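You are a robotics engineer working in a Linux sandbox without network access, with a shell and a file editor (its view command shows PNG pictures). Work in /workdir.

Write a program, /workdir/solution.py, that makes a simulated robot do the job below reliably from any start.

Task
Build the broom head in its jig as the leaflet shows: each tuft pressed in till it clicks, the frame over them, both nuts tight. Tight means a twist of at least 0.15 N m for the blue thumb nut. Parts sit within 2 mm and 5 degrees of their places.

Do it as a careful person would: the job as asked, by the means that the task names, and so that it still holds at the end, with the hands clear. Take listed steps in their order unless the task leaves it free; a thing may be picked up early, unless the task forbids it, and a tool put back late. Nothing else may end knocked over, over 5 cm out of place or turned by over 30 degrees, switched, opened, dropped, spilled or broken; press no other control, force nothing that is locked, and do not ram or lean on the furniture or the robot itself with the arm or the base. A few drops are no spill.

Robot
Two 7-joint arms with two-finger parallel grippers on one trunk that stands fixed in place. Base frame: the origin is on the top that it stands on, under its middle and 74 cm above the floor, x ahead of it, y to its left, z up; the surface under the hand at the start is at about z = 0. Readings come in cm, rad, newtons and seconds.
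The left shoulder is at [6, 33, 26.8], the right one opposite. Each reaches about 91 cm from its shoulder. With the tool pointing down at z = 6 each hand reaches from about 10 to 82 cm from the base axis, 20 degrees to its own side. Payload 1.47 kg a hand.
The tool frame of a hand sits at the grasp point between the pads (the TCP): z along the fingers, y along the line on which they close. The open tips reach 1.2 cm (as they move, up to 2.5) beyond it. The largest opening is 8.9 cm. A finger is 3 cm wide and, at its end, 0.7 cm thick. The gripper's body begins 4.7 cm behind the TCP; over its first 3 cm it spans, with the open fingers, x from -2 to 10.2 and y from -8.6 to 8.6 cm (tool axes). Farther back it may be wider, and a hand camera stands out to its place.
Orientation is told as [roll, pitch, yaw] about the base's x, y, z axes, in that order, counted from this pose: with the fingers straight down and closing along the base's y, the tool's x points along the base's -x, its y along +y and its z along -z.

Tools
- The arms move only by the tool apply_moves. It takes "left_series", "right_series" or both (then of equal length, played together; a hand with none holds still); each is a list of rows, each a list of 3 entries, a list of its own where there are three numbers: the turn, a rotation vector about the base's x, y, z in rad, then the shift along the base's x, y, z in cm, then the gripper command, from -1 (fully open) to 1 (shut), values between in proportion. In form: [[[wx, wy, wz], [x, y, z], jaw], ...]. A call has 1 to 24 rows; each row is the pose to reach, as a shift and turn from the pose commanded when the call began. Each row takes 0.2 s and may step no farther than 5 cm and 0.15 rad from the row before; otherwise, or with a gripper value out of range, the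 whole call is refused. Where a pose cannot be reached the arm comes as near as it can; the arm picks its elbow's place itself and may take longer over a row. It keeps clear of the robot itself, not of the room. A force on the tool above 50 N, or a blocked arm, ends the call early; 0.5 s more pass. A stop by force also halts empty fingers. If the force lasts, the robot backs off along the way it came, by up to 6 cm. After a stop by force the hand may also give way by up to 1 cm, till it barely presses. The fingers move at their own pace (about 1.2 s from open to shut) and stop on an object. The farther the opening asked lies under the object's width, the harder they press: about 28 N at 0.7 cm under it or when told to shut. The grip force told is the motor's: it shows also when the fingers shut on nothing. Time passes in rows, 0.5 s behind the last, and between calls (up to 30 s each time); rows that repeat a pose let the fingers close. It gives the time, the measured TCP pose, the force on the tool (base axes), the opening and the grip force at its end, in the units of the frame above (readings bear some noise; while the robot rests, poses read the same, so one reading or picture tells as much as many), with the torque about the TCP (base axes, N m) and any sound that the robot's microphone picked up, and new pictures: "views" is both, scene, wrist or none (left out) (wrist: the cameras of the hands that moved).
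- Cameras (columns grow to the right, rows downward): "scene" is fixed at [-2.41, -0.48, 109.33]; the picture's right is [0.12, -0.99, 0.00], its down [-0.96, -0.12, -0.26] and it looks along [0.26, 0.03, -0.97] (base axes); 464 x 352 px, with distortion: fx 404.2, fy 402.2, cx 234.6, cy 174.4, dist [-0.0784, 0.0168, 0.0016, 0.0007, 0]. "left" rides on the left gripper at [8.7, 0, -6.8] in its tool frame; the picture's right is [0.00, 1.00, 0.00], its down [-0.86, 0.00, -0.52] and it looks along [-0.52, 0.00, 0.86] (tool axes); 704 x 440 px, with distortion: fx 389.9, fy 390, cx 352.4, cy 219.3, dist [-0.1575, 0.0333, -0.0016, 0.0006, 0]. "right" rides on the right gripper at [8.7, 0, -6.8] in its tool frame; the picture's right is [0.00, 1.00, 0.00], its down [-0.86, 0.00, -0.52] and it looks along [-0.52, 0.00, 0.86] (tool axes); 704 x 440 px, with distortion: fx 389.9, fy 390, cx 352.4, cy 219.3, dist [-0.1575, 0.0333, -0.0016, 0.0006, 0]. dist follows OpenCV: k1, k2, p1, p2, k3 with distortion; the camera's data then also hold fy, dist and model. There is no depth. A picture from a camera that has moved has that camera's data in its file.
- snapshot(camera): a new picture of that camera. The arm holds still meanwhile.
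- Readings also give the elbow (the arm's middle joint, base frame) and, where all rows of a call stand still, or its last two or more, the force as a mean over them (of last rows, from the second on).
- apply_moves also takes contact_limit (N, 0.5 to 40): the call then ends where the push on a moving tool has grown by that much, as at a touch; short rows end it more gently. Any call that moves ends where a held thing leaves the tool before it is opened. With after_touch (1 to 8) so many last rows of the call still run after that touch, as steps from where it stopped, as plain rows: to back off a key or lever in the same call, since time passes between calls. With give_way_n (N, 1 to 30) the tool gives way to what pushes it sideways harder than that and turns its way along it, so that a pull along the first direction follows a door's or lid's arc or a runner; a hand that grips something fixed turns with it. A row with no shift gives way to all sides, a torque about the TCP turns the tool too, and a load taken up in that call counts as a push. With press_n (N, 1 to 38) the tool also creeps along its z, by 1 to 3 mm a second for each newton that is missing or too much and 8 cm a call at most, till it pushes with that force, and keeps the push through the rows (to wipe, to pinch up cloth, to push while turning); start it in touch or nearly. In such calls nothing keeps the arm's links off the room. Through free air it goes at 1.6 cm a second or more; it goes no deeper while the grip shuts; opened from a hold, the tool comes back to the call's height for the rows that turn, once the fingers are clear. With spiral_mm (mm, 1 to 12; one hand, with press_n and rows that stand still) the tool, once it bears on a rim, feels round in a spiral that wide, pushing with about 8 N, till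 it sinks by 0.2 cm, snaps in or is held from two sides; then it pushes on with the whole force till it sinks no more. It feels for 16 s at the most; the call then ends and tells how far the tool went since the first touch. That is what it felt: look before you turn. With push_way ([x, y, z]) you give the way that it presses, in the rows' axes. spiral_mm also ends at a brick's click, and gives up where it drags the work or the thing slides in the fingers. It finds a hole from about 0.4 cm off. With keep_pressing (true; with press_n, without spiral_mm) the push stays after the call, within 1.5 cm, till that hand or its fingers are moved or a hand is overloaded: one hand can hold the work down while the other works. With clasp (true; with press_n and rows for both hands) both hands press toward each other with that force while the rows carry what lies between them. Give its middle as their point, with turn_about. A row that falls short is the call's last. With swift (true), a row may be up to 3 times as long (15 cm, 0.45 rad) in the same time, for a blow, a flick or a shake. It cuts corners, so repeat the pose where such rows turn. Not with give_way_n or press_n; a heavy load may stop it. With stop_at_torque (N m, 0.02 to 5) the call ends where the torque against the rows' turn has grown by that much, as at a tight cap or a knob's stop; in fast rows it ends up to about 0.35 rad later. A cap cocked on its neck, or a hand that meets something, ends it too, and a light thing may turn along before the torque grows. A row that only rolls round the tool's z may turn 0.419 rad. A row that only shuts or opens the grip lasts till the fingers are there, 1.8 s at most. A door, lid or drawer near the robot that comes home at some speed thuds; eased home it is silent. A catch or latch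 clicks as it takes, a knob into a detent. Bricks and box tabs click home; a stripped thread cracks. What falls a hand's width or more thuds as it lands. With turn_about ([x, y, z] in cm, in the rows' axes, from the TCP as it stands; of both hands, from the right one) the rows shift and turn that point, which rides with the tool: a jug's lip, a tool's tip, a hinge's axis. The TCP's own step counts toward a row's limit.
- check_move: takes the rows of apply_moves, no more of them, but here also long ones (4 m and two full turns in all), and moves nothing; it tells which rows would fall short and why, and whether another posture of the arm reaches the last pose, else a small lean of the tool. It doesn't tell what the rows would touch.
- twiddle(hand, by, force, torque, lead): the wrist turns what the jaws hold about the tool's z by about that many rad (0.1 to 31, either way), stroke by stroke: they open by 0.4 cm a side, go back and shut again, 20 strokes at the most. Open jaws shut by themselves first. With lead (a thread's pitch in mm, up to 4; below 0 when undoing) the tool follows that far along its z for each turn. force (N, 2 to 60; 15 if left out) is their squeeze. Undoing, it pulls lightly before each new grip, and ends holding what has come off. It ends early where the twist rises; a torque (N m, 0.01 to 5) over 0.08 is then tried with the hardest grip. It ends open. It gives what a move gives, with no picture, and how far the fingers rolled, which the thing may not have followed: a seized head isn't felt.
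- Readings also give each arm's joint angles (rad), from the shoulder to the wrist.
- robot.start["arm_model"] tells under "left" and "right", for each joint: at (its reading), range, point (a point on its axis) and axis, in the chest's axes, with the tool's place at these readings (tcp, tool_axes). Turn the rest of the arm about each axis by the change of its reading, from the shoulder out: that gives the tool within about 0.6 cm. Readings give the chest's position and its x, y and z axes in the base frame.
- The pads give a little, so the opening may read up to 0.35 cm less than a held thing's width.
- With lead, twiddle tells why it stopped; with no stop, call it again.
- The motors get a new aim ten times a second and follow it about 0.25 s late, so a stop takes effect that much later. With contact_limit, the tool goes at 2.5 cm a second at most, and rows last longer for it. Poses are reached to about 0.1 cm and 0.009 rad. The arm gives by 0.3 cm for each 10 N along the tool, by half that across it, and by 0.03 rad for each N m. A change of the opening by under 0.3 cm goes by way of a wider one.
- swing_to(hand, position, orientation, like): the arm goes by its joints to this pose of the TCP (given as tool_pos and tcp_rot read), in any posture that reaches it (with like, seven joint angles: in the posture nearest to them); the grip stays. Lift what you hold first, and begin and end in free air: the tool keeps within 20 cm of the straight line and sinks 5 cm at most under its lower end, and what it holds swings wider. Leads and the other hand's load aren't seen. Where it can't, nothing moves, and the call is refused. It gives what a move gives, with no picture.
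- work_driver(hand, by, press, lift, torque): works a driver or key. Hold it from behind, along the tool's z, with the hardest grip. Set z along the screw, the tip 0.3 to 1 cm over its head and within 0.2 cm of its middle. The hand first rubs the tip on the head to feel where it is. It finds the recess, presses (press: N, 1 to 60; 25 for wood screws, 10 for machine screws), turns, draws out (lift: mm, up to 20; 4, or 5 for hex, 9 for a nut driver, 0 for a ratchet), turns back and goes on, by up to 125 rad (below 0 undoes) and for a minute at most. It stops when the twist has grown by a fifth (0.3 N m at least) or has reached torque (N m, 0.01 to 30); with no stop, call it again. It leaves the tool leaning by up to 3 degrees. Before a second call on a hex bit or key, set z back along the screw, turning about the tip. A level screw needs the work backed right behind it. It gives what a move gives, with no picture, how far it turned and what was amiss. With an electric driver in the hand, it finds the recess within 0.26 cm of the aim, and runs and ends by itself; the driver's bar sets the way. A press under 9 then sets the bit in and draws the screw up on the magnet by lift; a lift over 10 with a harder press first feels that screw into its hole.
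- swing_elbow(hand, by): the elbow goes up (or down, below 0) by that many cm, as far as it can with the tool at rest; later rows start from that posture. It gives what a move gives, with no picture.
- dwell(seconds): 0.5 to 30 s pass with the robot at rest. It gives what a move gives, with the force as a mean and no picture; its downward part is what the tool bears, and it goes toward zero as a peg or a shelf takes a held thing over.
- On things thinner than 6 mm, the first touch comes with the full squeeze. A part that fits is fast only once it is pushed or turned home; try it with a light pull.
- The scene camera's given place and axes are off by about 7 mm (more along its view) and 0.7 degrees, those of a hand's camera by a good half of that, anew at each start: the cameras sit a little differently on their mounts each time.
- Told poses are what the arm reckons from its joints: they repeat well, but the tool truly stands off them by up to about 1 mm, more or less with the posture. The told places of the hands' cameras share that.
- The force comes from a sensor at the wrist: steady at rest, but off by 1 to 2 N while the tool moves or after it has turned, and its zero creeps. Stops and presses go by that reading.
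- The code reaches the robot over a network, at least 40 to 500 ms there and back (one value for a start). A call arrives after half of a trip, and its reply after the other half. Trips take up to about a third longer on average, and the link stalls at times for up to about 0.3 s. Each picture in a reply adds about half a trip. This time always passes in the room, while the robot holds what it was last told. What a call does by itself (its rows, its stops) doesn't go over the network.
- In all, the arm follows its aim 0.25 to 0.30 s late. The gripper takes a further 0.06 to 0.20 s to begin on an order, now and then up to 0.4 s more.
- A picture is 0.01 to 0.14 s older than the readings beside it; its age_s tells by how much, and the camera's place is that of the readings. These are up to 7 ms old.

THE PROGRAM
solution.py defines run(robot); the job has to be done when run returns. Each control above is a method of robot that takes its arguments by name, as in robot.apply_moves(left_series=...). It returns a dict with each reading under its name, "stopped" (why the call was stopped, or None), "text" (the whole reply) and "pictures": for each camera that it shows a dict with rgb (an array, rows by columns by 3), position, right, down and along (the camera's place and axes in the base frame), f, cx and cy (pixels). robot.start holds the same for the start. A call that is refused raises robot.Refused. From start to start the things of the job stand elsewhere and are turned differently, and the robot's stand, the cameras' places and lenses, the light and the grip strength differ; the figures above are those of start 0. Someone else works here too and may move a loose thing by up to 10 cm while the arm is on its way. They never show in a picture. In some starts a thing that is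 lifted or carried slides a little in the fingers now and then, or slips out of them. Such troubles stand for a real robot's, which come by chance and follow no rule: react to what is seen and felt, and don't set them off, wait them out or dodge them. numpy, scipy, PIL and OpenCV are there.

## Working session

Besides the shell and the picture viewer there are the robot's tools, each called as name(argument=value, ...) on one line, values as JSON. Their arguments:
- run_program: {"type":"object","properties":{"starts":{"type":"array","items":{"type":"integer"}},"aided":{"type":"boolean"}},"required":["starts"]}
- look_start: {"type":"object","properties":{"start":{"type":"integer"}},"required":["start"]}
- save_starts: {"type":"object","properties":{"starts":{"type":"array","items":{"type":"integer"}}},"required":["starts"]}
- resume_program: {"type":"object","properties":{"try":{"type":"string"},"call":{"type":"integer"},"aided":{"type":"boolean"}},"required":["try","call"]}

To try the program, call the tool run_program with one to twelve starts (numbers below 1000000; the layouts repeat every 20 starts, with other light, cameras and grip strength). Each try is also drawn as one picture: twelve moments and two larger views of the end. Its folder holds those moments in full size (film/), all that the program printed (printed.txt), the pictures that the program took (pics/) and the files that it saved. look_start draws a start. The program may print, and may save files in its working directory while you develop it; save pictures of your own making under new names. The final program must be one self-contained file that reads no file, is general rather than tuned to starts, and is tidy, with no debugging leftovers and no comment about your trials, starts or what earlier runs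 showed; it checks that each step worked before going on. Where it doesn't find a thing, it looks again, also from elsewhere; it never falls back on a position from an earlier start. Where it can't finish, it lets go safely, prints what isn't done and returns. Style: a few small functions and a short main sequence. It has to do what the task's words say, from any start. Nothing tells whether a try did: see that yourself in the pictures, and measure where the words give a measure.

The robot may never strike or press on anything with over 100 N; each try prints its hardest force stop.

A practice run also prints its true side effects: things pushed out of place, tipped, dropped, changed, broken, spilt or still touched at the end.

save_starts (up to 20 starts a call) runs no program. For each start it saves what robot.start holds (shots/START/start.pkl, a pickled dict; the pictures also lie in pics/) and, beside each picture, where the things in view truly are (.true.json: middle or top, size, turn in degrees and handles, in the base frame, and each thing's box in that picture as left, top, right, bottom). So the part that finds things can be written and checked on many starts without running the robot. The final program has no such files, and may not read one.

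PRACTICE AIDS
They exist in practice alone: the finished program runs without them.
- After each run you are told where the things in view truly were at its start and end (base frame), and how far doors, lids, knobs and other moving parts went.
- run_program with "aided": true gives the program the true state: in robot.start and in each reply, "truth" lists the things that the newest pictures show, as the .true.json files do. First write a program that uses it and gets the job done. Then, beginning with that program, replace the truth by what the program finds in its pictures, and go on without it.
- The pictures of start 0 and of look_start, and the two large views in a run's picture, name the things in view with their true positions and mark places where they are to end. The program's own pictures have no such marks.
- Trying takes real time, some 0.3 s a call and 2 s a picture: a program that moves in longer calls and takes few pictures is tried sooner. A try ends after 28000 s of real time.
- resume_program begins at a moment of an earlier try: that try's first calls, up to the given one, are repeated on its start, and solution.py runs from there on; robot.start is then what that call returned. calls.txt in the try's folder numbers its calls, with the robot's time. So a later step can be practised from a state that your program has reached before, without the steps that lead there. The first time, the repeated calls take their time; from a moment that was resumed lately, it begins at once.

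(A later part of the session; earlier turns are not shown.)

```bash
cd /workdir && cat src/p5*.py src/p6*.py src/p7*.py; cat dev/log.py; cat build.sh lg.sh par.sh
```

```text
# ---------------------------------------------------------------- grasp planning

CLEARANCE = 0.12
SQUEEZE = 0.9


@dataclass
class Grasp:
    part: Thing
    hold: np.ndarray    # the tool's pose in the part's frame
    width: float
    effort: float
    room: float = 0.9   # how much wider the fingers open
    arm: Arm = None

    @property
    def opening(self):
        return self.width + self.room

    @property
    def holds(self):
        return self.arm.opening < self.width and abs(self.arm.width - self.width) < 0.45

    @property
    def held(self):
        return Thing(self.part.shape, self.arm.pose @ inverse(self.hold))


def mounting_grasps(part):
    """Grasps from straight above. On a tuft the fingers sit off its middle, to stay clear of its neighbour."""
    if part.pose[2, 2] < 0.8:
        return []
    if part.shape is NUT:
        return [Grasp(part, spin @ tool_at(0, 0, height, 0), 2.4, effort)
                for spin in spins(16, 2 * np.pi) for height, effort in ((1.75, 0), (2.6, 2))]
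    hold, width = (tool_at(0, 0, 2.0, QUARTER), 4.6) if part.shape is FRAME else (tool_at(-0.6, 0, 3.8, 0), 2.45)
    return [Grasp(part, spin @ hold, width, 0) for spin in spins(2, 2 * np.pi)]


def slanting_grasps(part):
    """Grasps on any two opposite faces with the hand at a slant, by the middle or by a corner of the pads."""
    if part.shape is NUT:
        point, faces = part.place, [(spin[:3, 1], 2.4) for spin in spins(16, 2 * np.pi)] + [(UP, 2.0), (-UP, 2.0)]
    elif part.shape is FRAME:
        return
    else:
        point, faces = moved(part.pose, [0, 0, 3.2]), zip((spin[:3, 1] for spin in spins(4, 2 * np.pi)), [2.45, 2.25] * 2)
    for normal, width in faces:
        across = part.pose[:3, :3] @ normal
        if abs(across[2]) > 0.75:
            continue
        level = tool_at(*point, np.arctan2(-across[0], across[1])) @ turn(x=-np.arcsin(across[2]))
        for slant, inset in product(np.radians(np.arange(-60, 61, 15)), (1.6, 0.7, 0.5, 0.2)):
            tool = level @ turn(y=slant) @ shift(np.sign(slant) * (1.6 - inset), 0, inset - fingertip(width))
            yield Grasp(part, inverse(part.pose) @ tool, width, 2 * slant ** 2 + 1.2 / inset + 6 * abs(across[2]))


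def standing(grasp):
    """The attitude in which the hand can stand the part up from this grasp, or None."""
    for attitude in [turn(), turn(y=np.pi)] if grasp.part.shape is NUT else [turn()]:
        if (attitude @ grasp.hold)[2, 2] < -0.45 and clears_bench(grasp, attitude):
            return attitude
    return None


def laid_down(shape, attitude):
    """The pose in which the shape rests on the bench at the origin."""
    return shift(*-attitude[:2, 3], -Thing(shape, attitude).bottom) @ attitude


def clears_bench(grasp, attitude):
    tool = laid_down(grasp.part.shape, attitude) @ grasp.hold
    return moved(tool, hand_points(grasp.opening))[:, 2].min() > CLEARANCE


def crowding(bench, grasp, pose):
    """How near the open hand comes to other things with the part in this pose; infinite if it would touch one."""
    points = moved(pose @ grasp.hold, hand_points(grasp.opening))
    gaps = np.array([thing.distance(points).min() for thing in bench.things()
                     if thing is not grasp.part and thing.distance(points[::20]).min() < 6])
    return (0.4 / gaps).sum() if (gaps > CLEARANCE).all() else np.inf


def free_spots(bench, grasp):
    """Level places on the bench or on a board; first the roomy ones that are near and easy to reach."""
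    x, y, _ = bench.block.place
    spots = lattice([18, y - 44, 0], [x + 16, y + 44, 0], 3)
    room = np.full(len(spots), 7.0)
    for thing in bench.things():
        if thing.shape is BOARD:
            inside = (thing.shape.corners.max(0) - abs(moved(inverse(thing.pose), spots)))[:, :2].min(1)
            spots[inside > 0, 2] = BOARD_TOP
            room = np.minimum(room, 1.5 * abs(inside))
        elif thing is not grasp.part and thing.shape is not BENCH_TOP:
            room = np.minimum(room, thing.distance(spots * [1, 1, 0] + UP))
    stretch = abs(np.linalg.norm((spots - grasp.arm.shoulder)[:, :2], axis=1) - 42)
    efforts = stretch / 6 + np.linalg.norm(spots - grasp.part.place, axis=1) / 30 - room
    return [spots[index] for index in np.argsort(efforts) if room[index] > 2.5]


def find_spot(bench, attitude, *grasps):
    """A pose in the clear, in this attitude, in which the hand has room for each of the grasps; or None."""
    arm, attitude = grasps[0].arm, laid_down(grasps[0].part.shape, attitude)
    for spot in free_spots(bench, grasps[0])[:60]:
        poses = [shift(*spot) @ spin @ attitude for spin in spins(12, 2 * np.pi)]
        efforts = [sum(crowding(bench, grasp, pose) for grasp in grasps) for pose in poses]
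        for index in np.argsort(efforts):
            if efforts[index] < 4 and all(bench.reaches(arm, poses[index] @ grasp.hold) for grasp in grasps):
                return poses[index]
    return None


def workable(bench, grasps):
    """The grasps that a hand can take, the easiest first. Those that were tried before come late."""
    options = []
    for grasp, room in product(grasps, (1.8, 0.9)):
        tool = grasp.part.pose @ grasp.hold
        grasp = replace(grasp, room=room)
        effort = grasp.effort + 1.5 / room + crowding(bench, grasp, grasp.part.pose)
        for arm in bench.arms:
            stretch = abs(np.linalg.norm(moved(tool, [0, 0, -25]) - arm.shoulder) - 38) / 15
            repeats = sum(arm is other and near(tool, pose, 1, 0.3) for other, pose in bench.tried)
            options.append(replace(grasp, arm=arm, effort=effort + stretch + 3 * repeats))
    for grasp in sorted(options, key=lambda option: option.effort):
        if grasp.effort < np.inf and bench.reaches(grasp.arm, grasp.part.pose @ grasp.hold):
            yield grasp


def plan_grasp(bench, parts):
    """A grasp on one of the parts, and where to set it down first if it can't be mounted from that grasp.

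    Such a part is stood up in the clear or, failing that, laid where there is room to stand it up next.
    """
    for grasp in workable(bench, [grasp for part in parts for grasp in mounting_grasps(part)]):
        return grasp, None
    slanting = [grasp for part in parts for grasp in slanting_grasps(part)]
    righting = sorted((grasp for grasp in slanting if standing(grasp) is not None), key=lambda grasp: grasp.effort)
    for grasp in islice(workable(bench, righting), 8):
        if (spot := find_spot(bench, standing(grasp), grasp)) is not None:
            return grasp, spot
    for grasp in islice(workable(bench, [grasp for grasp in slanting if clears_bench(grasp, grasp.part.pose)]), 4):
        sequels = [sequel for sequel in righting if sequel.part is grasp.part and clears_bench(sequel, grasp.part.pose)]
        if (spot := find_spot(bench, grasp.part.pose, grasp, *sequels[:1])) is not None:
            return grasp, spot
    raise Trouble("none is in sight and in reach")


# ---------------------------------------------------------------- handling

def take(bench, grasp):
    """Checks from close by that the part is still there, and grips it."""
    arm, part = grasp.arm, grasp.part
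    bench.grasp = grasp
    bench.tried.append((arm, part.pose @ grasp.hold))
    arm.grip(grasp.opening)
    bench.bring(arm, part.pose @ grasp.hold @ shift(z=-6))
    bench.loose.remove(part)
    view, seen = arm.look(), replace(part)
    fit = refine({seen: ON_THE_LEVEL}, [view], reaches=(14, 10, 6, 4))
    if fit < 0.25 and view.shows(part.place, bench.things()):
        raise Trouble("it is no longer where it was")
    if fit > 0.45 and not near(seen.pose, part.pose, 0.3, np.inf):
        part.pose = seen.pose
    arm.slide(part.pose @ grasp.hold @ shift(z=-4))
    arm.slide(part.pose @ grasp.hold, step=0.4, contact_limit=6)
    arm.settle(part.pose @ grasp.hold)
    arm.grip(grasp.width - SQUEEZE)
    if not grasp.holds:
        raise Trouble("the fingers missed it")
    bench.tried.pop()


def slid(part, tool):
    """The part as it is, and as it may have slid or turned between the pads."""
    slides = [shift(z=0.3 * steps) for steps in (0, 1, -1, 2, -2, 3, -3, 4, -4)]
    slides += [tool @ slide @ inverse(tool) for steps in (1, -1, 2, -2) for slide in (shift(x=0.4 * steps), turn(y=0.08 * steps))]
    return [Thing(part.shape, slide @ part.pose) for slide in slides]


def refit_hold(grasp, view, covers=()):
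    """Sees how the part sits in the fingers by now."""
    if not grasp.holds:
        raise Trouble("it slipped out of the fingers")
    tool = grasp.arm.pose
    for _ in range(3):
        rivals = slid(grasp.held, tool)
        fits = [refine({rival: IN_THE_HAND}, [view], covers, (8, 5, 3, 2), pivot=tool) for rival in rivals]
        best = np.argmax(fits) if max(fits) > fits[0] + 0.1 else 0
        if fits[best] > 0.25:
            grasp.hold = inverse(rivals[best].pose) @ tool
        if best == 0:
            return


def let_go(bench):
    """Opens the hand and draws it back."""
    grasp, bench.grasp = bench.grasp, None
    with suppress(Trouble):
        grasp.arm.grip(max(grasp.width, grasp.arm.width) + 0.9)
        if grasp.arm.pose[2, 3] < TRAVEL_Z - 4:
            grasp.arm.slide(grasp.arm.pose @ shift(z=-4), step=1.0)


def set_down(bench, spot):
    grasp, arm = bench.grasp, bench.grasp.arm
    bench.bring(arm, shift(z=3) @ spot @ grasp.hold)
    refit_hold(grasp, arm.look())
    arm.settle(shift(z=0.8) @ spot @ grasp.hold)
    arm.touch_down(1.3, 3)
    bench.loose.append(come_to_rest(grasp.held))
    let_go(bench)


def fetch(bench, seat):
    """Grips a part for the seat the right way, by way of other places where need be."""
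    for _ in range(4):
        parts = [part for part in bench.loose if part.shape is seat.shape]
        grasp, spot = plan_grasp(bench, [part for part in parts if bench.is_at(part, seat, 9)] or parts)
        take(bench, grasp)
        if spot is None:
            return
        set_down(bench, spot)
    raise Trouble("it cannot be stood up")


def back_off(bench, seat):
    """Ends a step that failed: leaves a part that has entered its seat there, and sets any other down."""
    grasp = bench.grasp
    with suppress(Trouble):
        if grasp and grasp.holds and not bench.is_at(grasp.held, seat, ENTRY[seat.shape] - 0.3):
            spot = None if seat.shape is FRAME or standing(grasp) is None else find_spot(bench, standing(grasp), grasp)
            set_down(bench, grasp.part.pose if spot is None else spot)
    if bench.grasp:
        let_go(bench)


# ---------------------------------------------------------------- the job

# How far over its seat a part is when it meets the rim of its socket or the tips of the studs.
ENTRY = {YELLOW_TUFT: 1.0, BLACK_TUFT: 1.0, FRAME: 2.8, NUT: 1.5}
OVER_THE_TUFTS = 7.3
# Where to try for a hole, across and along the row, from where it shows.
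PECKS = [(0, 0), (0, 0), (0, 0.13), (0, -0.13), (0.13, 0), (-0.13, 0), (0, 0.26), (0, -0.26), (0, 0.4), (0, -0.4)]
TIGHT = 0.27    # N m


class Fitting:
    """A held part on its way into its seat. The hand's camera faces the open end of the row."""

    def __init__(self, bench, seat):
        self.bench, self.seat, self.grasp, self.arm = bench, seat, bench.grasp, bench.grasp.arm
        self.side = np.sign(seat.place[1] or -heading(self.arm.pose))
        seat.pose = shift(*seat.place) @ turn(z=-self.side * QUARTER - heading(self.grasp.hold))

    @property
    def height(self):
        return self.grasp.held.place[2] - self.seat.place[2]

    def tool(self, height, across=0.0, along=0.0):
        """The tool's pose with the part so high over its seat and so far aside."""
        return self.bench.block.pose @ shift(across, along, height) @ self.seat.pose @ self.grasp.hold

    def line_up(self):
        view = self.arm.look()
        hiders = [self.bench.on_block(seat) for seat in self.bench.mounted if self.seat.shape in (seat.shape, FRAME)]
        refit_hold(self.grasp, view, hiders)
        if self.seat.shape is not FRAME:
            self.bench.track_head([view], [self.grasp.held])

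    def feel_past(self, rim, force):
        """Lowers the part past a rim at this height; where it bears on the rim, lifts it and tries beside."""
        for aside in PECKS:
            self.arm.settle(self.tool(rim + 0.5))
            self.line_up()
            self.arm.settle(self.tool(rim + 0.4, *aside))
            self.arm.touch_down(1.0, force)
            if self.height < rim - 0.35:
                return
            self.arm.slide(shift(z=0.5) @ self.arm.pose)
        raise Trouble("it does not go in")

    def offer(self):
        """Carries the part over and starts it into its seat."""
        rims = [OVER_THE_TUFTS] * (self.seat.shape is FRAME) + [ENTRY[self.seat.shape]]
        if self.bench.is_at(self.grasp.held, self.seat, rims[-1] - 0.3):
            return
        is_tuft = self.seat.shape not in (FRAME, NUT)
        self.bench.bring(self.arm, self.tool(rims[0] + 2.5, along=2 * self.side * is_tuft), 25 if is_tuft else 21)
        self.line_up()
        for rim in rims:
            self.feel_past(rim, 9 if is_tuft else 4)

    def press(self):
        """Presses a tuft in till it clicks."""
        for force in (10, 18):
            if self.arm.clicks == self.clicks:
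                self.arm.touch_down(self.height + 0.6, force)
        if self.arm.clicks == self.clicks:
            raise Trouble("it does not click")

    def lower(self):
        """Lowers the frame onto the block."""
        self.arm.touch_down(self.height + 0.5, 6, step=0.15)
        if self.height > 0.5:
            raise Trouble("it sticks above the block")

    def regrip(self, axis, yaw):
        self.arm.grip(self.grasp.width + 0.9)
        goal = tool_at(*axis[:2], self.seat.place[2] + 1.8, yaw)
        self.arm.play(self.arm.line(goal, angle=0.4), swift=True)
        self.arm.grip(self.grasp.width - SQUEEZE)
        if not self.grasp.holds:
            raise Trouble("it came off the stud")

    def screw(self):
        """Runs a nut down in quarter turns, which keep the fingers clear of the tufts, and tightens it."""
        arm, axis, snug = self.arm, self.grasp.held.place, False
        start = heading(self.bench.block.pose) - self.side * QUARTER + QUARTER / 2
        for _ in range(40):
            self.regrip(axis, start)
            slack, end = arm.twist, shift(z=-0.08) @ turned(arm.pose, -QUARTER * UP)
            snug = snug or not arm.play(arm.line(end, angle=0.2), swift=True, stop_at_torque=0.1)
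            for pose in arm.line(end, angle=0.05) if snug else []:
                arm.play([pose], swift=True)
                if arm.twist - slack > TIGHT:
                    return
            snug = arm.twist - slack > 0.08
        raise Trouble("it does not get tight")


def mount(bench, seat, drive_home):
    """Fetches a part and fits it. After a mishap, looks the bench over and tries again."""
    for attempt in range(7):
        try:
            if attempt or not bench.mounted or seat.shape is FRAME:
                bench.survey(seat)
            fetch(bench, seat)
            fitting = Fitting(bench, seat)
            fitting.clicks = fitting.arm.clicks
            fitting.offer()
            drive_home(fitting)
            bench.mounted.append(seat)
            let_go(bench)
            return True
        except Trouble as trouble:
            print(f"Trouble with a {seat.shape.name}: {trouble}")
            back_off(bench, seat)
    return False


def leaflet_steps():
    """The seats, in the block's frame and in the leaflet's order, each with what drives its part home."""
    return ([(Thing(YELLOW_TUFT, shift(0, y, 11.2)), Fitting.press) for y in SOCKETS[[3, 4, 2, 5]]]
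            + [(Thing(BLACK_TUFT, shift(0, y, 11.2)), Fitting.press) for y in SOCKETS[[1, 0, 6, 7]]]
            + [(Thing(FRAME, shift(z=8.9)), Fitting.lower)]
            + [(Thing(NUT, shift(0, y, 10.5)), Fitting.screw) for y in STUDS])


def run(robot):
    bench, steps = Bench(robot), leaflet_steps()
    bench.clear_hands()
    while steps and mount(bench, *steps[0]):
        steps.pop(0)
    bench.clear_hands()
    print("Not fitted: " + ", ".join(seat.shape.name for seat, _ in steps) if steps else "The broom head is built.")


# ---- dev logging
import pickle as _pk, time as _time, traceback as _tb
np.set_printoptions(suppress=True,precision=2,linewidth=200)
_S=dict(t=0,truth={},n=0,bench=None,calls=0)
def L(*a):
    with open('log.txt','a') as f: print('%4d %6.0f'%(_S['calls'],_S['t']),*a,file=f)
def _truth(r):
    _S['t']=r.get('time',_S['t'])
    if r.get('truth'): _S['truth']=r['truth']
def _tr(th):
    key={'yellow':'yellow br','black':'black br','blue':'nut','white':'frame','red':'block'}[th.shape.colour]
    c=[t for t in _S['truth'] if key in t['name']]
    if not c: return ''
    t=min(c,key=lambda t:np.linalg.norm(th.place-t['centre']))
    return 'err %s tilt %s/%.0f dyaw %.0f'%(th.place-t['centre'],t.get('tilt'),np.degrees(np.arccos(np.clip(th.pose[2,2],-1,1))),(np.degrees(heading(th.pose))-t['yaw']+45)%90-45)
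_N={v:k for k,v in list(globals().items()) if isinstance(v,Shape)}
def _pack(ts): return [(_N[t.shape],t.pose.copy()) for t in ts]
def _wrap(owner,name,before=None,after=None):
    f=getattr(owner,name) if owner else globals()[name]
    def g(*a,**k):
        s=before(*a,**k) if before else None
        r=f(*a,**k)
        if after: after(r,s,*a,**k)
        return r
    if owner: setattr(owner,name,g)
    else: globals()[name]=g
def _rd(arm,r):
    _truth(r)
    if r.get('heard') or r.get('stopped'): L('     .',arm.name[0],r.get('heard'),(r.get('stopped') or '')[:150],r[arm.name+'_tool_pos'],r[arm.name+'_force'])
_wrap(Arm,'read',_rd)
def _cnt(*a,**k): _S['calls']+=1
_wrap(Arm,'order',_cnt)
def _look(self):
    self.play([self.pose]); r=self.robot.snapshot(camera=self.name); _truth(r); _cnt()
    p=r['pictures'][self.name]; b=_S['bench']; _S['n']+=1
    d=dict(arm=self.name,pose=self.pose,width=self.width,pic={**p,'rgb':cv2.imencode('.png',p['rgb'])[1]},truth=r.get('truth'),mount=self.mount.pose,
      block=b.block and b.block.pose,mounted=_pack(b.mounted),grasp=b.grasp and (_N[b.grasp.part.shape],b.grasp.part.pose,b.grasp.hold,b.grasp.holds))
    _pk.dump(d,open('v%03d.pkl'%_S['n'],'wb'))
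    return View(self,p)
Arm.look=_look
_wrap(Bench,'__init__',after=lambda r,s,b,rob:_S.update(bench=b))
_Q=[]
_wrap(None,'refine',after=lambda r,s,*a,**k:_Q.append(round(float(r),2)))
def _state(b):
    _pk.dump(dict(lists=[_pack(x) for x in(b.room,b.fixtures,b.loose,b.mounted,[b.block])],rest=[a.rest for a in b.arms],mounts=[a.mount.pose for a in b.arms],surveys=b.surveys),open('state%04d.pkl'%_S['calls'],'wb'))
def _sv(r,s,b,seat):
    L('SURVEY v%d-%d'%(s+1,_S['n']),'block',b.block.place[:2],_tr(b.block),'loose',len(b.loose),'mounted',len(b.mounted))
    for p in b.loose: L('       ',p.shape.name,p.place,_tr(p))
_wrap(Bench,'survey',lambda *a:_S['n'],_sv)
def _tk(b,g):
    _Q.clear(); L('  take',g.arm.name,g.part.shape.name,g.part.place,'tilt %.0f tool %.0f effort %.1f room %.1f'%(*np.degrees(np.arccos(np.clip([g.part.pose[2,2],-(g.part.pose@g.hold)[2,2]],-1,1))),g.effort,g.room)); return g.part.place.copy()
_wrap(None,'take',_tk,lambda r,s,b,g:L('    taken v%d'%_S['n'],_Q[-1:],'moved',g.part.place-s,'w',g.arm.width,_tr(g.held)))
def _rh(r,s,g,view,covers=()):
    d=inverse(g.hold)@s; a=inverse(g.hold)[:3,3]-inverse(s)[:3,3]
    L('    hold v%d'%_S['n'],_Q[-len(SLIDES):],'d',a,np.degrees(Rotation.from_matrix(d[:3,:3]).as_rotvec()).round(1),_tr(g.held))
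_wrap(None,'refit_hold',lambda g,*a:g.hold.copy(),_rh)
_wrap(Bench,'track_head',lambda b,*a:b.block.pose.copy(),lambda r,s,b,*a:L('    head',_Q[-1],(b.block.place-s[:3,3])[:2],'%.2f'%np.degrees(heading(b.block.pose)),_tr(b.block)[:18]))
def _td(r,s,arm,*a,**k):
    g=_S['bench'].grasp; L('    touch',a,'z %.2f>%.2f'%(s[2],g.held.place[2]),'xy',(g.held.place-s)[:2],'F',arm.force,_tr(g.held))
_wrap(Arm,'touch_down',lambda *a,**k:_S['bench'].grasp.held.place,_td)
_wrap(None,'set_down',lambda b,spot:L('  set_down',spot[:3,3]),lambda r,s,b,spot:L('    set',b.loose[-1].place,_tr(b.loose[-1])))
_wrap(Fitting,'regrip',lambda f,*a:L('      stroke tw %.2f'%f.arm.twist,'F',f.arm.force,'w',f.arm.width,'j7 %.2f'%f.arm.joints[6],_tr(f.bench.on_block(f.seat))))
def _mb(b,seat,*a):
    if b.block: _state(b)
    L('MOUNT',len(b.mounted),seat.shape.name,seat.place)
_wrap(None,'mount',_mb,lambda r,s,b,seat,*a:L('  ->',r,_tr(b.on_block(seat)),'tw',[a.twist for a in b.arms]))
_wrap(None,'back_off',lambda b,seat:L('TROUBLE v%d'%_S['n'],_Q[-1:],_tb.format_exc().strip().split('\n')[-1][:400],[f.name for f in _tb.extract_tb(__import__('sys').exc_info()[2]) if f.name!='g']))
#!/bin/sh
cd /workdir && cat src/p*.py "$@" > solution.py
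#!/bin/sh
# lg.sh run pattern
grep -E "$2" runs/$1/log.txt | sed 's/  */ /g; s/stopped in row//; s/the force on the tool changed.*along as t\?/F/; s/<run_path>.Trouble: //; s/np.float64//' | cut -c1-${3:-170}
#!/bin/sh
export OMP_NUM_THREADS=1 OPENBLAS_NUM_THREADS=1
(timeout 560 python3 -u $1 0 1 2 3 4 5 6 7 8 9 > /tmp/a.txt 2>&1 & timeout 560 python3 -u $1 10 11 12 13 14 15 16 17 18 19 > /tmp/b.txt 2>&1; wait); cat /tmp/a.txt /tmp/b.txt | sed 's/  */ /g'
```

```bash
cd /workdir && cat dev/off.py dev/t9.py; ls dev runs
```

```text
import glob,pickle,sys,time,types
exec(''.join(open(f).read() for f in sorted(glob.glob('/workdir/src/p*.py'))))
np.set_printoptions(suppress=True,precision=2,linewidth=200)
FILES={int(f.split('start')[1].split('/')[0])%20:f for f in sorted(glob.glob('/workdir/runs/01[12]_*/views.pkl'))}
def load(n):
    V=pickle.load(open(FILES[n],'rb'))
    mounts={a:Thing(None,np.eye(4)) for a in('left','right')}
    views=[View(types.SimpleNamespace(mount=mounts[v['arm']],width=v['width'],pose=v['pose']),v['pic']) for v in V]
    T={(t['name'],tuple(t['centre'])):t for v in V for t in v['truth']}
    return views,mounts,list(T.values())
def tp(t): return shift(*t['centre'])@turn(z=np.radians(t['yaw']))
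def draw(view,things,scale=2,crop=None,reach=3,hidden=None):
    im=cv2.resize(view.picture['rgb'][:,:,::-1],None,fx=scale,fy=scale,interpolation=cv2.INTER_CUBIC)
    P=[]
    for t in things:
        p,o,m=view.edges(t,reach,view.fingers if hidden is None else hidden)
        uv=(view.project(moved(t.pose,p))+.5)*scale-.5
        for q,mm in zip(uv,m): cv2.circle(im,tuple(np.round(q*8).astype(int)),8,(0,255,0) if abs(mm)<1 else (255,255,0) if np.isfinite(mm) else (255,0,255),-1,cv2.LINE_AA,3)
    if crop:
        c=(view.project(things[0].place)+.5)*scale
        im=cv2.getRectSubPix(im,(crop,crop),tuple(map(float,np.round(c)+.5)))
    return im[::-1,::-1]
def mont(name,ims,cols):
    ims=list(ims)
    while len(ims)%cols: ims.append(ims[0]*0)
    cv2.imwrite('/workdir/v/'+name+'.png',np.vstack([np.hstack(ims[i:i+cols]) for i in range(0,len(ims),cols)]))
def calib(views,mounts,T):
    B=[t for t in T if 'block' in t['name']][0]['centre']
    block=Thing(BLOCK,shift(B[0]+.3,B[1]-.3,0)); frame=Thing(FRAME,shift(B[0]-9.5+.3,B[1]+.3,3.4))
    q=refine({block:ON_THE_LEVEL,frame:ON_THE_LEVEL,**{m:MOUNT_PLAY for m in mounts.values()}},views,reaches=(14,10,6,4,3,2))
    return block,frame,q,B
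def lv(run,i):
    d=pickle.load(open(f'/workdir/runs/{run}/v{i:03d}.pkl' if not isinstance(i,str) else i,'rb'))
    pic={**d['pic'],'rgb':cv2.imdecode(d['pic']['rgb'],1)}
    v=View(types.SimpleNamespace(mount=Thing(None,d['mount']),width=d['width'],pose=d['pose']),pic); v.d=d; G=globals()
    v.tool=d['pose']; v.truth=d['truth'] or []
    if d['block'] is not None:
        v.block=Thing(BLOCK,d['block']); v.head=[Thing(G[k],d['block']@p) for k,p in d['mounted']]
    v.part=None; v.holds=False
    if d['grasp']:
        k,p,hold,v.holds=d['grasp']; v.part=Thing(G[k],d['pose']@inverse(hold) if v.holds else p)
    return v
def true_of(v,th):
    key={'yellow':'yellow br','black':'black br','blue':'nut','white':'frame','red':'block'}[th.shape.colour]
    c=[t for t in v.truth if key in t['name']]
    return min(c,key=lambda t:np.linalg.norm(th.place-t['centre'])) if c else None
exec(open('/workdir/dev/off.py').read())
import os
def bench_for(n,fresh=False):
    class R: start=pickle.load(open(f'/workdir/shots/{n}/start.pkl','rb'))
    b=Bench(R); views,mounts,T=load(n)
    for a in b.arms: a.mount=mounts[a.name]
    b.bring=lambda *a:None
    b.arms[0].look=lambda: views[0]
    b.look_round=lambda arm,l:[v for v in views if v.mount is arm.mount]
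    f=f'/tmp/bench{n}.pkl'; N={k:v for k,v in globals().items() if isinstance(v,Shape) and k.isupper()}; I={v:k for k,v in N.items()}
    if fresh or not os.path.exists(f):
        b.survey(Thing(YELLOW_TUFT,shift(0,-1.3,11.2)@turn(z=QUARTER))); pickle.dump(([[(I[t.shape],t.pose) for t in L] for L in(b.room,b.fixtures,b.loose,[b.block])],[a.rest for a in b.arms],[a.mount.pose for a in b.arms]),open(f,'wb'))
    else:
        L,r,m=pickle.load(open(f,'rb')); b.room,b.fixtures,b.loose,(b.block,)=[[Thing(N.get(k,NUT),p) for k,p in l] for l in L]
        for a,x,y in zip(b.arms,r,m): a.rest=x; a.mount.pose=y
    return b,T
if __name__=='__main__':
  for n in map(int,sys.argv[1:]):
    t0=time.time(); b,T=bench_for(n); print('==',n,len(b.loose),b.room[-1].place[:2]-b.block.place[:2],'%.0fs'%(time.time()-t0),end=' '); M=[]
    for k,sh in enumerate([YELLOW_TUFT]*4+[BLACK_TUFT]*4+[FRAME,NUT,NUT]):
        for _ in range(3):
            t0=time.time()
            try: g,g_spot=plan_grasp(b,[p for p in b.loose if p.shape is sh])
            except Trouble as e: M.append(('  FAIL',sh.name,[(p.place,p.pose[:3,2]) for p in b.loose if p.shape is sh])); break
            tool=g.part.pose@g.hold
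            if g_spot is None: print('%s%.1f'%(g.arm.name[0],g.effort),end=' '); b.loose.remove(g.part); break
            M.append(('  ',sh.colour,g.arm.name[0],np.round(g.part.place),'tilt %.0f tool %.0f>%.0f cam %.1f e %.1f'%(*np.degrees(np.arccos(np.clip([g.part.pose[2,2],-tool[2,2],-(g_spot@g.hold)[2,2]],-1,1))),tool[2,0],g.effort),np.round(g_spot[:3,3]),'%.0fs'%(time.time()-t0)))
            g.part.pose=g_spot; come_to_rest(g.part)
        if k<8: b.mounted.append(Thing(sh,shift(0,SOCKETS[[3,4,2,5,1,0,6,7][k]],11.2)@turn(z=QUARTER)))
    print()
    for m in M: print(*m)
dev:
base.py
cam.py
e1.py
e2.py
e3.py
e4.py
e5.py
e6.py
e7.py
log.py
off.py
p3_arm_cartesian.py
stats.py
t1.py
t10.py
t11.py
t2.py
t3.py
t4.py
t5.py
t6.py
t7.py
t8.py
t9.py

runs:
002_start1
003_start0
004_start0
005_start1
005_start16
006_start16
007_start16
008_start1
009_start1
010_start16
011_start20
011_start23
011_start24
011_start25
011_start26
011_start29
011_start30
011_start31
011_start32
011_start33
011_start34
011_start37
012_start21
012_start22
012_start24
012_start27
012_start28
012_start31
012_start34
012_start35
012_start36
012_start37
012_start38
012_start39
013_start1
013_start15
013_start16
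013_start19
```

View /workdir/start0/pics/000_scene.png

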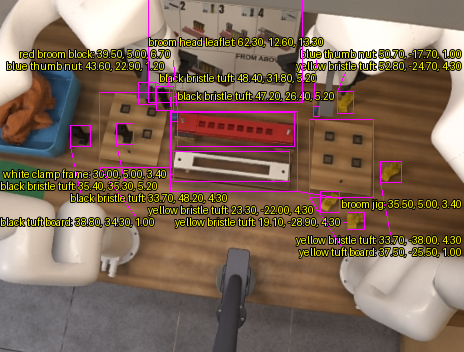

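```bash
cd /workdir && ./lg.sh 013_start1 "." 150 | grep -v stroke | head -150
```

```text
 6 9 MOUNT 0 yellow tuft [ 0. -1.3 11.2]
 78 96 SURVEY v1-17 block [39.49 4.99] err [-0.01 -0.01 -6.7 ] tilt 0/0 dyaw -0 loose 11 mounted 0
 78 96 clamp frame [30.01 5.01 3.4 ] err [0.01 0.01 0. ] tilt 0/0 dyaw -0
 78 96 yellow tuft [ 52.67 -27.85 4.3 ] err [-0.03 -0.05 0. ] tilt 0/0 dyaw -1
 78 96 yellow tuft [ 43.89 -26.52 5.2 ] err [-0.01 -0.02 0. ] tilt 0/0 dyaw 1
 78 96 yellow tuft [ 52.2 -18.95 4.3 ] err [-0. -0.05 0. ] tilt 0/0 dyaw 0
 78 96 yellow tuft [ 29.06 -39.07 4.3 ] err [-0.04 0.03 0. ] tilt 0/0 dyaw 0
 78 96 black tuft [21.69 24.82 4.3 ] err [-0.01 0.02 0. ] tilt 0/0 dyaw 0
 78 96 black tuft [33.84 37.9 5.2 ] err [ 0.04 -0. 0. ] tilt 0/0 dyaw -0
 78 96 black tuft [21.78 40.73 4.3 ] err [0.08 0.03 0. ] tilt 0/0 dyaw -0
 78 96 black tuft [43.59 48.26 4.3 ] err [0.09 0.06 0. ] tilt 0/0 dyaw -0
 78 96 thumb nut [43.33 28.11 1.9 ] err [0.03 0.01 0. ] tilt 0/0 dyaw 2
 78 96 thumb nut [21.7 -1.44 1. ] err [ 0. -0.04 0. ] tilt 0/0 dyaw 36
 78 96 take right yellow tuft [ 43.89 -26.52 5.2 ] tilt 0 tool 0 effort 1.0 room 1.8
 89 133 taken v18 [0.84] moved [0. 0. 0.] w 2.44 err [-0.03 -0.22 0.03] tilt 1/0 dyaw 0
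 94 142 hold v19 [0.74, 0.72, 0.34, 0.11, 0.11, 0.73, 0.19, 0.6] d [ 0.08 -0.01 0.01] [-0. 0.2 0. ] err [0.02 0.11 0.02] tilt 1/0 dyaw -0
 94 142 head 0.89 [0.02 0.01] -0.03 err [ 0.01 0. -
 99 147 hold v20 [0.72, 0.72, 0.73, 0.15, 0.11, 0.57, 0.65, 0.54] d [ 0.02 -0. 0. ] [-0.1 0.3 0. ] err [-0.02 0.1 -0.01] tilt 0/1 dyaw -0
 99 147 head 0.82 [-0. -0.02] -0.13 err [ 0.01 -0.02 -
 103 153 touch (1.0, 9) z 12.64>11.58 xy [-0.02 0.05] F [-0.1 0.2 0. ] err [ 0.01 0.04 -0.02] tilt 1/0 dyaw -0
 104 156 . r snap  10 (right hand): F[39.52, 3.19, 15.0] [-0.5, 0.2, 0.4]
 104 156 touch ((0.9770991231628464), 10) z 11.58>11.20 xy [0.05 0.09] F [-0.5 0.2 0.4] err [ 0.06 0.13 -0. ] tilt 0/0 dyaw -0
 106 159 -> True err [ 0.01 -0.02 0. ] tilt 0/0 dyaw -0 tw [-0.01, 0.0]
 106 159 MOUNT 1 yellow tuft [ 0. 1.3 11.2]
 106 159 take right yellow tuft [ 52.67 -27.85 4.3 ] tilt 0 tool 0 effort 1.6 room 1.8
 118 178 taken v21 [0.83] moved [0. 0. 0.] w 2.44 err [ 0. -0.06 0.05] tilt 0/0 dyaw -1
 123 186 hold v22 [0.81, 0.76, 0.33, 0.12, 0.14, 0.55, 0.66, 0.51] d [-0.02 -0. 0. ] [ 0. 0.8 -0. ] err [-0.02 -0.04 -0. ] tilt 1/1 dyaw -1
 123 186 head 0.86 [ 0.02 -0.04] -0.06 err [ 0.02 -0.06 -
 128 190 hold v23 [0.76, 0.25, 0.21, 0.14, 0.0, 0.58, 0.77, 0.5] d [-0.04 0.02 0. ] [-0. 0.7 -0. ] err [ 0.04 -0.11 0.01] tilt 1/1 dyaw -1
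 128 190 head 0.85 [ 0.02 -0.03] -0.00 err [ 0.05 -0.1 -
 132 197 touch (1.0, 9) z 12.68>11.58 xy [-0.02 0. ] F [-0.3 0.2 -0.1] err [ 0.05 -0.07 -0.02] tilt 1/0 dyaw 0
 133 200 . r snap  10 (right hand): F[39.56, 7.01, 15.01] [0.0, -0.3, 0.4]
 133 200 touch ((0.9831863620308464), 10) z 11.58>11.22 xy [0.01 0.03] F [ 0. -0.3 0.4] err [ 0.06 -0.14 0.02] tilt 1/0 dyaw 0
 135 203 -> True err [ 0.05 -0.1 0. ] tilt 0/0 dyaw -0 tw [-0.01, 0.0]
 135 203 MOUNT 2 yellow tuft [ 0. -3.9 11.2]
 135 203 take right yellow tuft [ 52.2 -18.95 4.3 ] tilt 0 tool 0 effort 1.6 room 1.8
 147 222 taken v24 [0.84] moved [0. 0. 0.] w 2.44 err [-0. 0.02 -0.06] tilt 0/0 dyaw -0
 152 229 hold v25 [0.76, 0.21, 0.46, 0.14, 0.14, 0.59, 0.71, 0.49] d [-0.08 0.01 -0. ] [-0. 0.2 0.1] err [-0.03 0.09 -0.06] tilt 0/0 dyaw 0
 152 229 head 0.9 [-0.05 0.13] 0.05 err [-0. 0.03 -
 157 234 hold v26 [0.74, 0.21, 0.4, 0.1, 0.0, 0.52, 0.75, 0.5] d [-0.05 0.02 0. ] [-0. 0.5 0. ] err [-0.07 0.09 -0.08] tilt 1/0 dyaw 0
 157 234 head 0.82 [ 0. -0.01] 0.09 err [ 0. 0.02 -
 161 240 touch (1.0, 9) z 12.59>11.63 xy [-0.04 -0.05] F [-0.1 0.1 -0.3] err [-0.02 0.11 -0.07] tilt 1/0 dyaw 0
 162 243 . r snap [39.56, 0.42, 14.94] [-0.9, -1.0, 8.4]
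 162 243 touch ((1.0323121862283302), 10) z 11.63>11.15 xy [0.05 0.08] F [-0.9 -1. 8.4] err [-0.08 0.09 -0.05] tilt 1/0 dyaw 0
 164 246 -> True err [0.01 0.02 0. ] tilt 0/0 dyaw 0 tw [-0.01, 0.0]
 164 246 MOUNT 3 yellow tuft [ 0. 3.9 11.2]
 164 246 take right yellow tuft [ 29.06 -39.07 4.3 ] tilt 0 tool 0 effort 1.7 room 1.8
 176 265 taken v27 [0.84] moved [0. 0. 0.] w 2.44 err [0.01 0.03 0.02] tilt 1/0 dyaw 0
 181 273 hold v28 [0.8, 0.25, 0.75, 0.11, 0.16, 0.27, 0.81, 0.48] d [-0.11 0.08 -0. ] [-0.1 0.2 -0. ] err [ 0.03 -0.06 -0.04] tilt 0/0 dyaw 0
 181 273 head 0.89 [ 0.06 -0.07] -0.05 err [ 0.06 -0.04 -
 186 278 hold v29 [0.77, 0.78, 0.19, 0.12, 0.0, 0.59, 0.77, 0.48] d [-0.03 -0.01 0.01] [0. 1.1 0. ] err [ 0.02 -0.08 0.06] tilt 0/1 dyaw 0
 186 278 head 0.84 [-0.01 0.02] -0.09 err [ 0.05 -0.03 -
 190 284 touch (1.0, 9) z 12.67>11.63 xy [0.05 0.04] F [ 0.6 -0.1 0.2] err [ 0.04 -0.04 0.03] tilt 1/0 dyaw -0
 191 287 . r snap  11 (right hand): F[39.52, 9.68, 15.0] [-0.4, -0.8, 0.6]
 191 287 touch ((1.0324476909239615), 10) z 11.63>11.21 xy [0.03 0.02] F [-0.4 -0.8 0.6] err [ 0.07 -0.12 0.01] tilt 1/0 dyaw -0
 193 290 -> True err [ 0.06 -0.03 0. ] tilt 0/0 dyaw -0 tw [-0.01, 0.0]
 193 290 MOUNT 4 black tuft [ 0. -6.5 11.2]
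 193 290 take left black tuft [43.59 48.26 4.3 ] tilt 0 tool 0 effort 1.3 room 1.8
 207 314 taken v30 [0.65] moved [0. 0. 0.] w 2.44 err [-0. 0.03 -0.01] tilt 1/0 dyaw -0
 212 322 hold v31 [0.76, 0.38, 0.75, 0.21, 0.21, 0.3, 0.65, 0.58] d [-0.02 -0.11 -0. ] [ 0.3 -0.2 -0. ] err [ 0.08 -0.07 -0.05] tilt 1/0 dyaw -1
 212 322 head 0.77 [ 0. -0.18] 0.04 err [ 0.06 -0.21 -
 217 327 hold v32 [0.66, 0.59, 0.61, 0.31, 0.36, 0.55, 0.54, 0.51] d [ 0.05 0.04 -0. ] [0.1 0. 0. ] err [ 0.02 -0.01 -0.05] tilt 1/0 dyaw -1
 217 327 head 0.85 [-0.03 0.18] 0.12 err [ 0.02 -0.02 -
 221 333 touch (1.0, 9) z 12.63>11.69 xy [ 0.02 -0.04] F [-0.6 -0.1 -0.4] err [ 0. -0.11 -0.01] tilt 1/0 dyaw 0
 222 336 . l snap  11 (left hand): F [39.48, -2.1, 15.0] [0.1, -1.6, 0.3]
 222 336 touch ((1.089952793237153), 10) z 11.69>11.20 xy [ 0.06 -0.03] F [ 0.1 -1.6 0.3] err [ 0.07 -0.14 0. ] tilt 0/1 dyaw 0
 224 339 -> True err [ 0.04 -0.02 0. ] tilt 0/0 dyaw 0 tw [-0.01, 0.0]
 224 339 MOUNT 5 black tuft [ 0. -9.1 11.2]
 224 339 take left black tuft [33.84 37.9 5.2 ] tilt 0 tool 0 effort 1.5 room 1.8
 236 355 taken v33 [0.66] moved [0. 0. 0.] w 2.44 err [ 0.02 0. -0.05] tilt 0/0 dyaw -1
 241 361 hold v34 [0.68, 0.32, 0.67, 0.04, 0.24, 0.64, 0.67, 0.49] d [-0.02 0.01 -0.01] [-0. -0.6 -0. ] err [ 0.03 0. -0.05] tilt 0/1 dyaw -1
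 241 361 head 0.86 [-0.02 -0.39] -0.17 err [ 0. -0.41 -
 246 366 hold v35 [0.46, 0.46, 0.32, 0.13, 0.0, 0.48, 0.52, 0.38] d [-0.2 0.01 0.11] [-0. 5.9 -0. ] err [ 0.05 0.2 -0.09] tilt 0/6 dyaw -0
 246 366 head 0.84 [-0. 0.08] -0.12 err [ 0. -0.33 -
 250 373 touch (1.0, 9) z 12.60>11.57 xy [0.02 0.04] F [-0.4 0.3 0.4] err [-0.06 0.14 -0.13] tilt 6/0 dyaw -0
 251 376 . l None  10 (left hand): F [39.51, -5.62, 14.95] [0.1, 0.0, 0.9]
 251 376 touch ((0.971572084059796), 10) z 11.57>11.14 xy [ 0.06 -0.08] F [0.1 0. 0.9] err [ 0. 0.07 -0.16] tilt 7/0 dyaw -0
 252 378 touch ((0.5367958643321508), 18) z 11.14>11.12 xy [-0. 0.01] F [-1.5 1.1 8.8] err [-0. 0.07 -0.18] tilt 7/0 dyaw 0
 252 378 TROUBLE v35 [0.84] it does not click ['mount', 'press']
 321 463 head 0.68 [-0.03 0.33] -0.04 err [-0.03 0. -
 321 463 SURVEY v36-51 block [39.47 5. ] err [-0.03 0. -6.7 ] tilt 0/0 dyaw -0 loose 6 mounted 5
 321 463 black tuft [39.51 -4.13 11.32] err [ 0.01 -0.03 0.02] tilt 0/0 dyaw 0
 321 463 clamp frame [30.02 5. 3.4 ] err [ 0.02 -0. 0. ] tilt 0/0 dyaw -0
 321 463 black tuft [21.68 24.83 4.3 ] err [-0.02 0.03 0. ] tilt 0/0 dyaw 0
 321 463 black tuft [21.8 40.73 4.3 ] err [0.1 0.03 0. ] tilt 0/0 dyaw 0
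 321 463 thumb nut [43.33 28.12 1.9 ] err [0.03 0.02 0. ] tilt 0/0 dyaw 38
 321 463 thumb nut [21.71 -1.45 1. ] err [ 0.01 -0.05 0. ] tilt 0/0 dyaw 3
 321 463 take right black tuft [39.51 -4.13 11.32] tilt 0 tool 0 effort 2.2 room 1.8
 332 497 taken v52 [0.68] moved [0. 0. 0.] w 2.44 err [ 0.01 -0.07 0.04] tilt 0/0 dyaw 0
 333 500 . r snap  8 (right hand): F [39.52, -4.75, 15.01] [-0.3, -0.1, 0.4]
 333 500 touch ((0.738264602374468), 10) z 11.34>11.21 xy [0.04 0.01] F [-0.3 -0.1 0.4] err [ 0.05 -0.06 0.01] tilt 0/0 dyaw 0
 335 503 -> True err [-0.04 0. 0. ] tilt 0/0 dyaw -0 tw [0.01, 0.0]
 335 503 MOUNT 6 black tuft [ 0. 6.5 11.2]
 335 503 take right black tuft [21.68 24.83 4.3 ] tilt 0 tool 0 effort 2.4 room 1.8
 339 511 TROUBLE v52 [] the right hand did not get there. ['mount', 'fetch', 'take', 'bring', 'travel']
 410 601 head 0.77 [0.04 0.03] 0.01 err [ 0. 0.03 -
 410 601 SURVEY v53-68 block [39.5 5.03] err [ 0. 0.03 -6.7 ] tilt 0/0 dyaw 0 loose 5 mounted 6
 410 601 clamp frame [30. 4.99 3.4 ] err [ 0. -0.01 0. ] tilt 0/0 dyaw -0
 410 601 black tuft [21.68 24.83 4.3 ] err [-0.02 0.03 0. ] tilt 0/0 dyaw -1
 410 601 black tuft [21.78 40.74 4.3 ] err [0.08 0.04 0. ] tilt 0/0 dyaw 0
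 410 601 thumb nut [21.7 -1.45 1. ] err [-0. -0.05 0. ] tilt 0/0 dyaw -9
 410 601 thumb nut [43.32 28.11 1.9 ] err [0.02 0.01 0. ] tilt 0/0 dyaw -13
 410 601 take right black tuft [21.68 24.83 4.3 ] tilt 0 tool 0 effort 2.6 room 1.8
 412 618 TROUBLE v68 [] the right arm refused a move: it found no way there; nothing moved ['mount', 'fetch', 'take', 'bring', 'travel', 'order']
 477 699 head 0.77 [ 0. -0.01] -0.03 err [ 0.01 0.02 -
 477 699 SURVEY v69-83 block [39.51 5.02] err [ 0.01 0.02 -6.7 ] tilt 0/0 dyaw -0 loose 5 mounted 6
 477 699 clamp frame [30.05 5.01 3.4 ] err [0.05 0.01 0. ] tilt 0/0 dyaw -0
 477 699 black tuft [21.7 24.81 4.3 ] err [-0. 0.01 0. ] tilt 0/0 dyaw 1
 477 699 black tuft [21.79 40.73 4.3 ] err [0.09 0.03 0. ] tilt 0/0 dyaw -0
 477 699 thumb nut [43.33 28.09 1.9 ] err [ 0.03 -0.01 0. ] tilt 0/0 dyaw 8
 477 699 thumb nut [21.72 -1.44 1. ] err [ 0.02 -0.04 0. ] tilt 0/0 dyaw -20
 477 699 take right black tuft [21.7 24.81 4.3 ] tilt 0 tool 0 effort 5.4 room 1.8
 488 736 taken v84 [0.69] moved [0. 0. 0.] w 2.44 err [-0.02 0.03 0. ] tilt 0/0 dyaw -0
 493 744 hold v85 [0.79, 0.26, 0.78, 0.29, 0.37, 0.58, 0.75, 0.67] d [-0.03 0.03 0.01] [-0. 0.2 -0. ] err [ 0. -0.08 -0.04] tilt 0/0 dyaw -0
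 493 744 head 0.8 [-0. 0.24] -0.07 err [ 0.01 0.26 -
 498 748 hold v86 [0.61, 0.64, 0.65, 0.19, 0.41, 0.59, 0.61, 0.5] d [-0.02 0.01 -0. ] [-0. -0.2 -0. ] err [ 0.01 -0.09 -0.03] tilt 0/0 dyaw -0
 498 748 head 0.77 [-0.01 -0.13] -0.14 err [-0. 0.14 -
 502 755 . r None  11 (right hand): F[39.6, 12.26, 15.91] [-0.1, -0.6, 0.4]
 502 755 touch (1.0, 9) z 12.55>12.10 xy [ 0.07 -0.08] F [-0.1 -0.6 0.4] err [ 0.13 -0.1 0. ] tilt 1/0 dyaw -0
 508 760 hold v87 [0.66, 0.58, 0.66, 0.23, 0.49, 0.39, 0.57, 0.54] d [-0.01 -0.06 -0.01] [ 0.1 -0.9 0. ] err [ 0.05 -0.09 -0.05] tilt 1/1 dyaw -0
 508 760 head 0.8 [ 0.02 -0.04] -0.07 err [ 0.02 0. -
 512 766 . r None  11 (right hand): F[39.57, 12.16, 15.87] [-0.2, -0.4, 0.6]
 512 766 touch (1.0, 9) z 12.58>12.07 xy [0.01 0. ] F [-0.2 -0.4 0.6] err [-0.01 -0.07 -0.03] tilt 0/1 dyaw -1
 518 771 hold v88 [0.63, 0.49, 0.48, 0.52, 0.5, 0.39, 0.54, 0.34] d [-0.02 -0.02 -0.01] [ 0.2 -0.7 -0. ] err [ 0.03 -0.11 -0.04] tilt 1/1 dyaw 0
 518 771 head 0.83 [-0. -0.04] -0.12 err [ 0.02 -0.04 -
 522 778 . r None  11 (right hand): F[39.62, 12.25, 15.88] [-0.1, -2.0, 0.1]
 522 778 touch (1.0, 9) z 12.63>12.09 xy [ 0.06 -0.03] F [-0.1 -2. 0.1] err [-0.01 0.04 -0.01] tilt 1/1 dyaw 0
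 528 782 hold v89 [0.62, 0.42, 0.46, 0.13, 0.38, 0.4, 0.58, 0.34] d [-0.05 0.05 -0.01] [ 0.1 -0.4 0. ] err [ 0.01 -0.12 -0.03] tilt 1/1 dyaw 0
 528 782 head 0.84 [ 0.02 -0.01] -0.16 err [ 0.04 -0.05 -
 532 789 touch (1.0, 9) z 12.69>11.57 xy [-0.02 0. ] F [-0.2 0.3 -0.1] err [ 0.07 -0.06 -0.03] tilt 1/0 dyaw -0
 533 791 . r snap [39.53, 12.07, 14.97] [-0.1, -0.6, 7.3]
 533 791 touch ((0.9678752907218321), 10) z 11.57>11.17 xy [0.02 0.04] F [-0.1 -0.6 7.3] err [ 0.09 -0.02 -0.03] tilt 0/0 dyaw -0
 535 795 -> True err [0.06 0.05 0. ] tilt 0/0 dyaw -0 tw [0.02, 0.0]
 535 795 MOUNT 7 black tuft [ 0. 9.1 11.2]
 535 795 take left black tuft [21.79 40.73 4.3 ] tilt 0 tool 30 effort 2.7 room 1.8
 549 818 taken v90 [0.68] moved [ 0.43 -0.14 0. ] w 2.25 err [ 0.52 -0.07 -0.05] tilt 0/0 dyaw 0
 549 818 set_down [52.65 40.25 4.3 ]
 554 828 hold v91 [0.2, 0.18, 0.39, 0.22, 0.41, 0.18, 0.41, 0.19] d [-0.96 -0.05 0.04] [-0. -2.8 -0.1] err [ 0.42 -0.06 -0.46] tilt 1/3 dyaw -0
 558 835 . l None  13 (left hand): F [51.65, 40.37, 7.4] [-0.3, -0.6, 1.6]
 558 835 touch (1.3, 3) z 5.11>3.90 xy [0.05 0.02] F [-0.3 -0.6 1.6] err [ 0.42 -0.01 -0.4 ] tilt 3/1 dyaw -0
 560 838 set [52.72 40.29 3.9 ] err [ 0.62 -0.01 -0.4 ] tilt 0/0 dyaw -0
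 560 838 take left black tuft [52.72 40.29 3.9 ] tilt 0 tool 0 effort 1.6 room 1.8
 572 855 taken v92 [0.72] moved [-0.61 -0.15 0. ] w 2.44 err [ 0.01 -0.16 -0.38] tilt 0/0 dyaw -1
 577 862 hold v93 [0.54, 0.16, 0.54, 0.07, 0.12, 0.15, 0.53, 0.48] d [-0.08 -0.02 -0. ] [ 0. -0. -0.] err [ 0.04 -0.2 -0.35] tilt 0/0 dyaw -1
 577 862 head 0.83 [0.02 0.41] 0.01 err [ 0.06 0.47 -
 582 867 hold v94 [0.51, 0.56, 0.44, 0.07, 0.0, 0.38, 0.54, 0.41] d [-0.13 0.09 0.01] [-0.1 1.4 -0. ] err [ 0.06 -0.36 -0.4 ] tilt 1/2 dyaw -0
 582 867 head 0.84 [ 0.04 -0.12] 0.27 err [ 0.1 0.35 -
 586 874 . l None  11 (left hand): F [39.59, 15.37, 16.04] [-0.3, 0.3, 0.9]
 586 874 touch (1.0, 9) z 12.57>12.26 xy [ 0.05 -0.02] F [-0.3 0.3 0.9] err [ 0.04 -0.34 -0.34] tilt 1/0 dyaw 0
 592 878 hold v95 [0.65, 0.66, 0.65, 0.06, 0.17, 0.56, 0.33, 0.54] d [0.04 0.03 0.01] [ 0. 0.6 -0. ] err [ 0.07 -0.36 -0.35] tilt 1/0 dyaw 0
```

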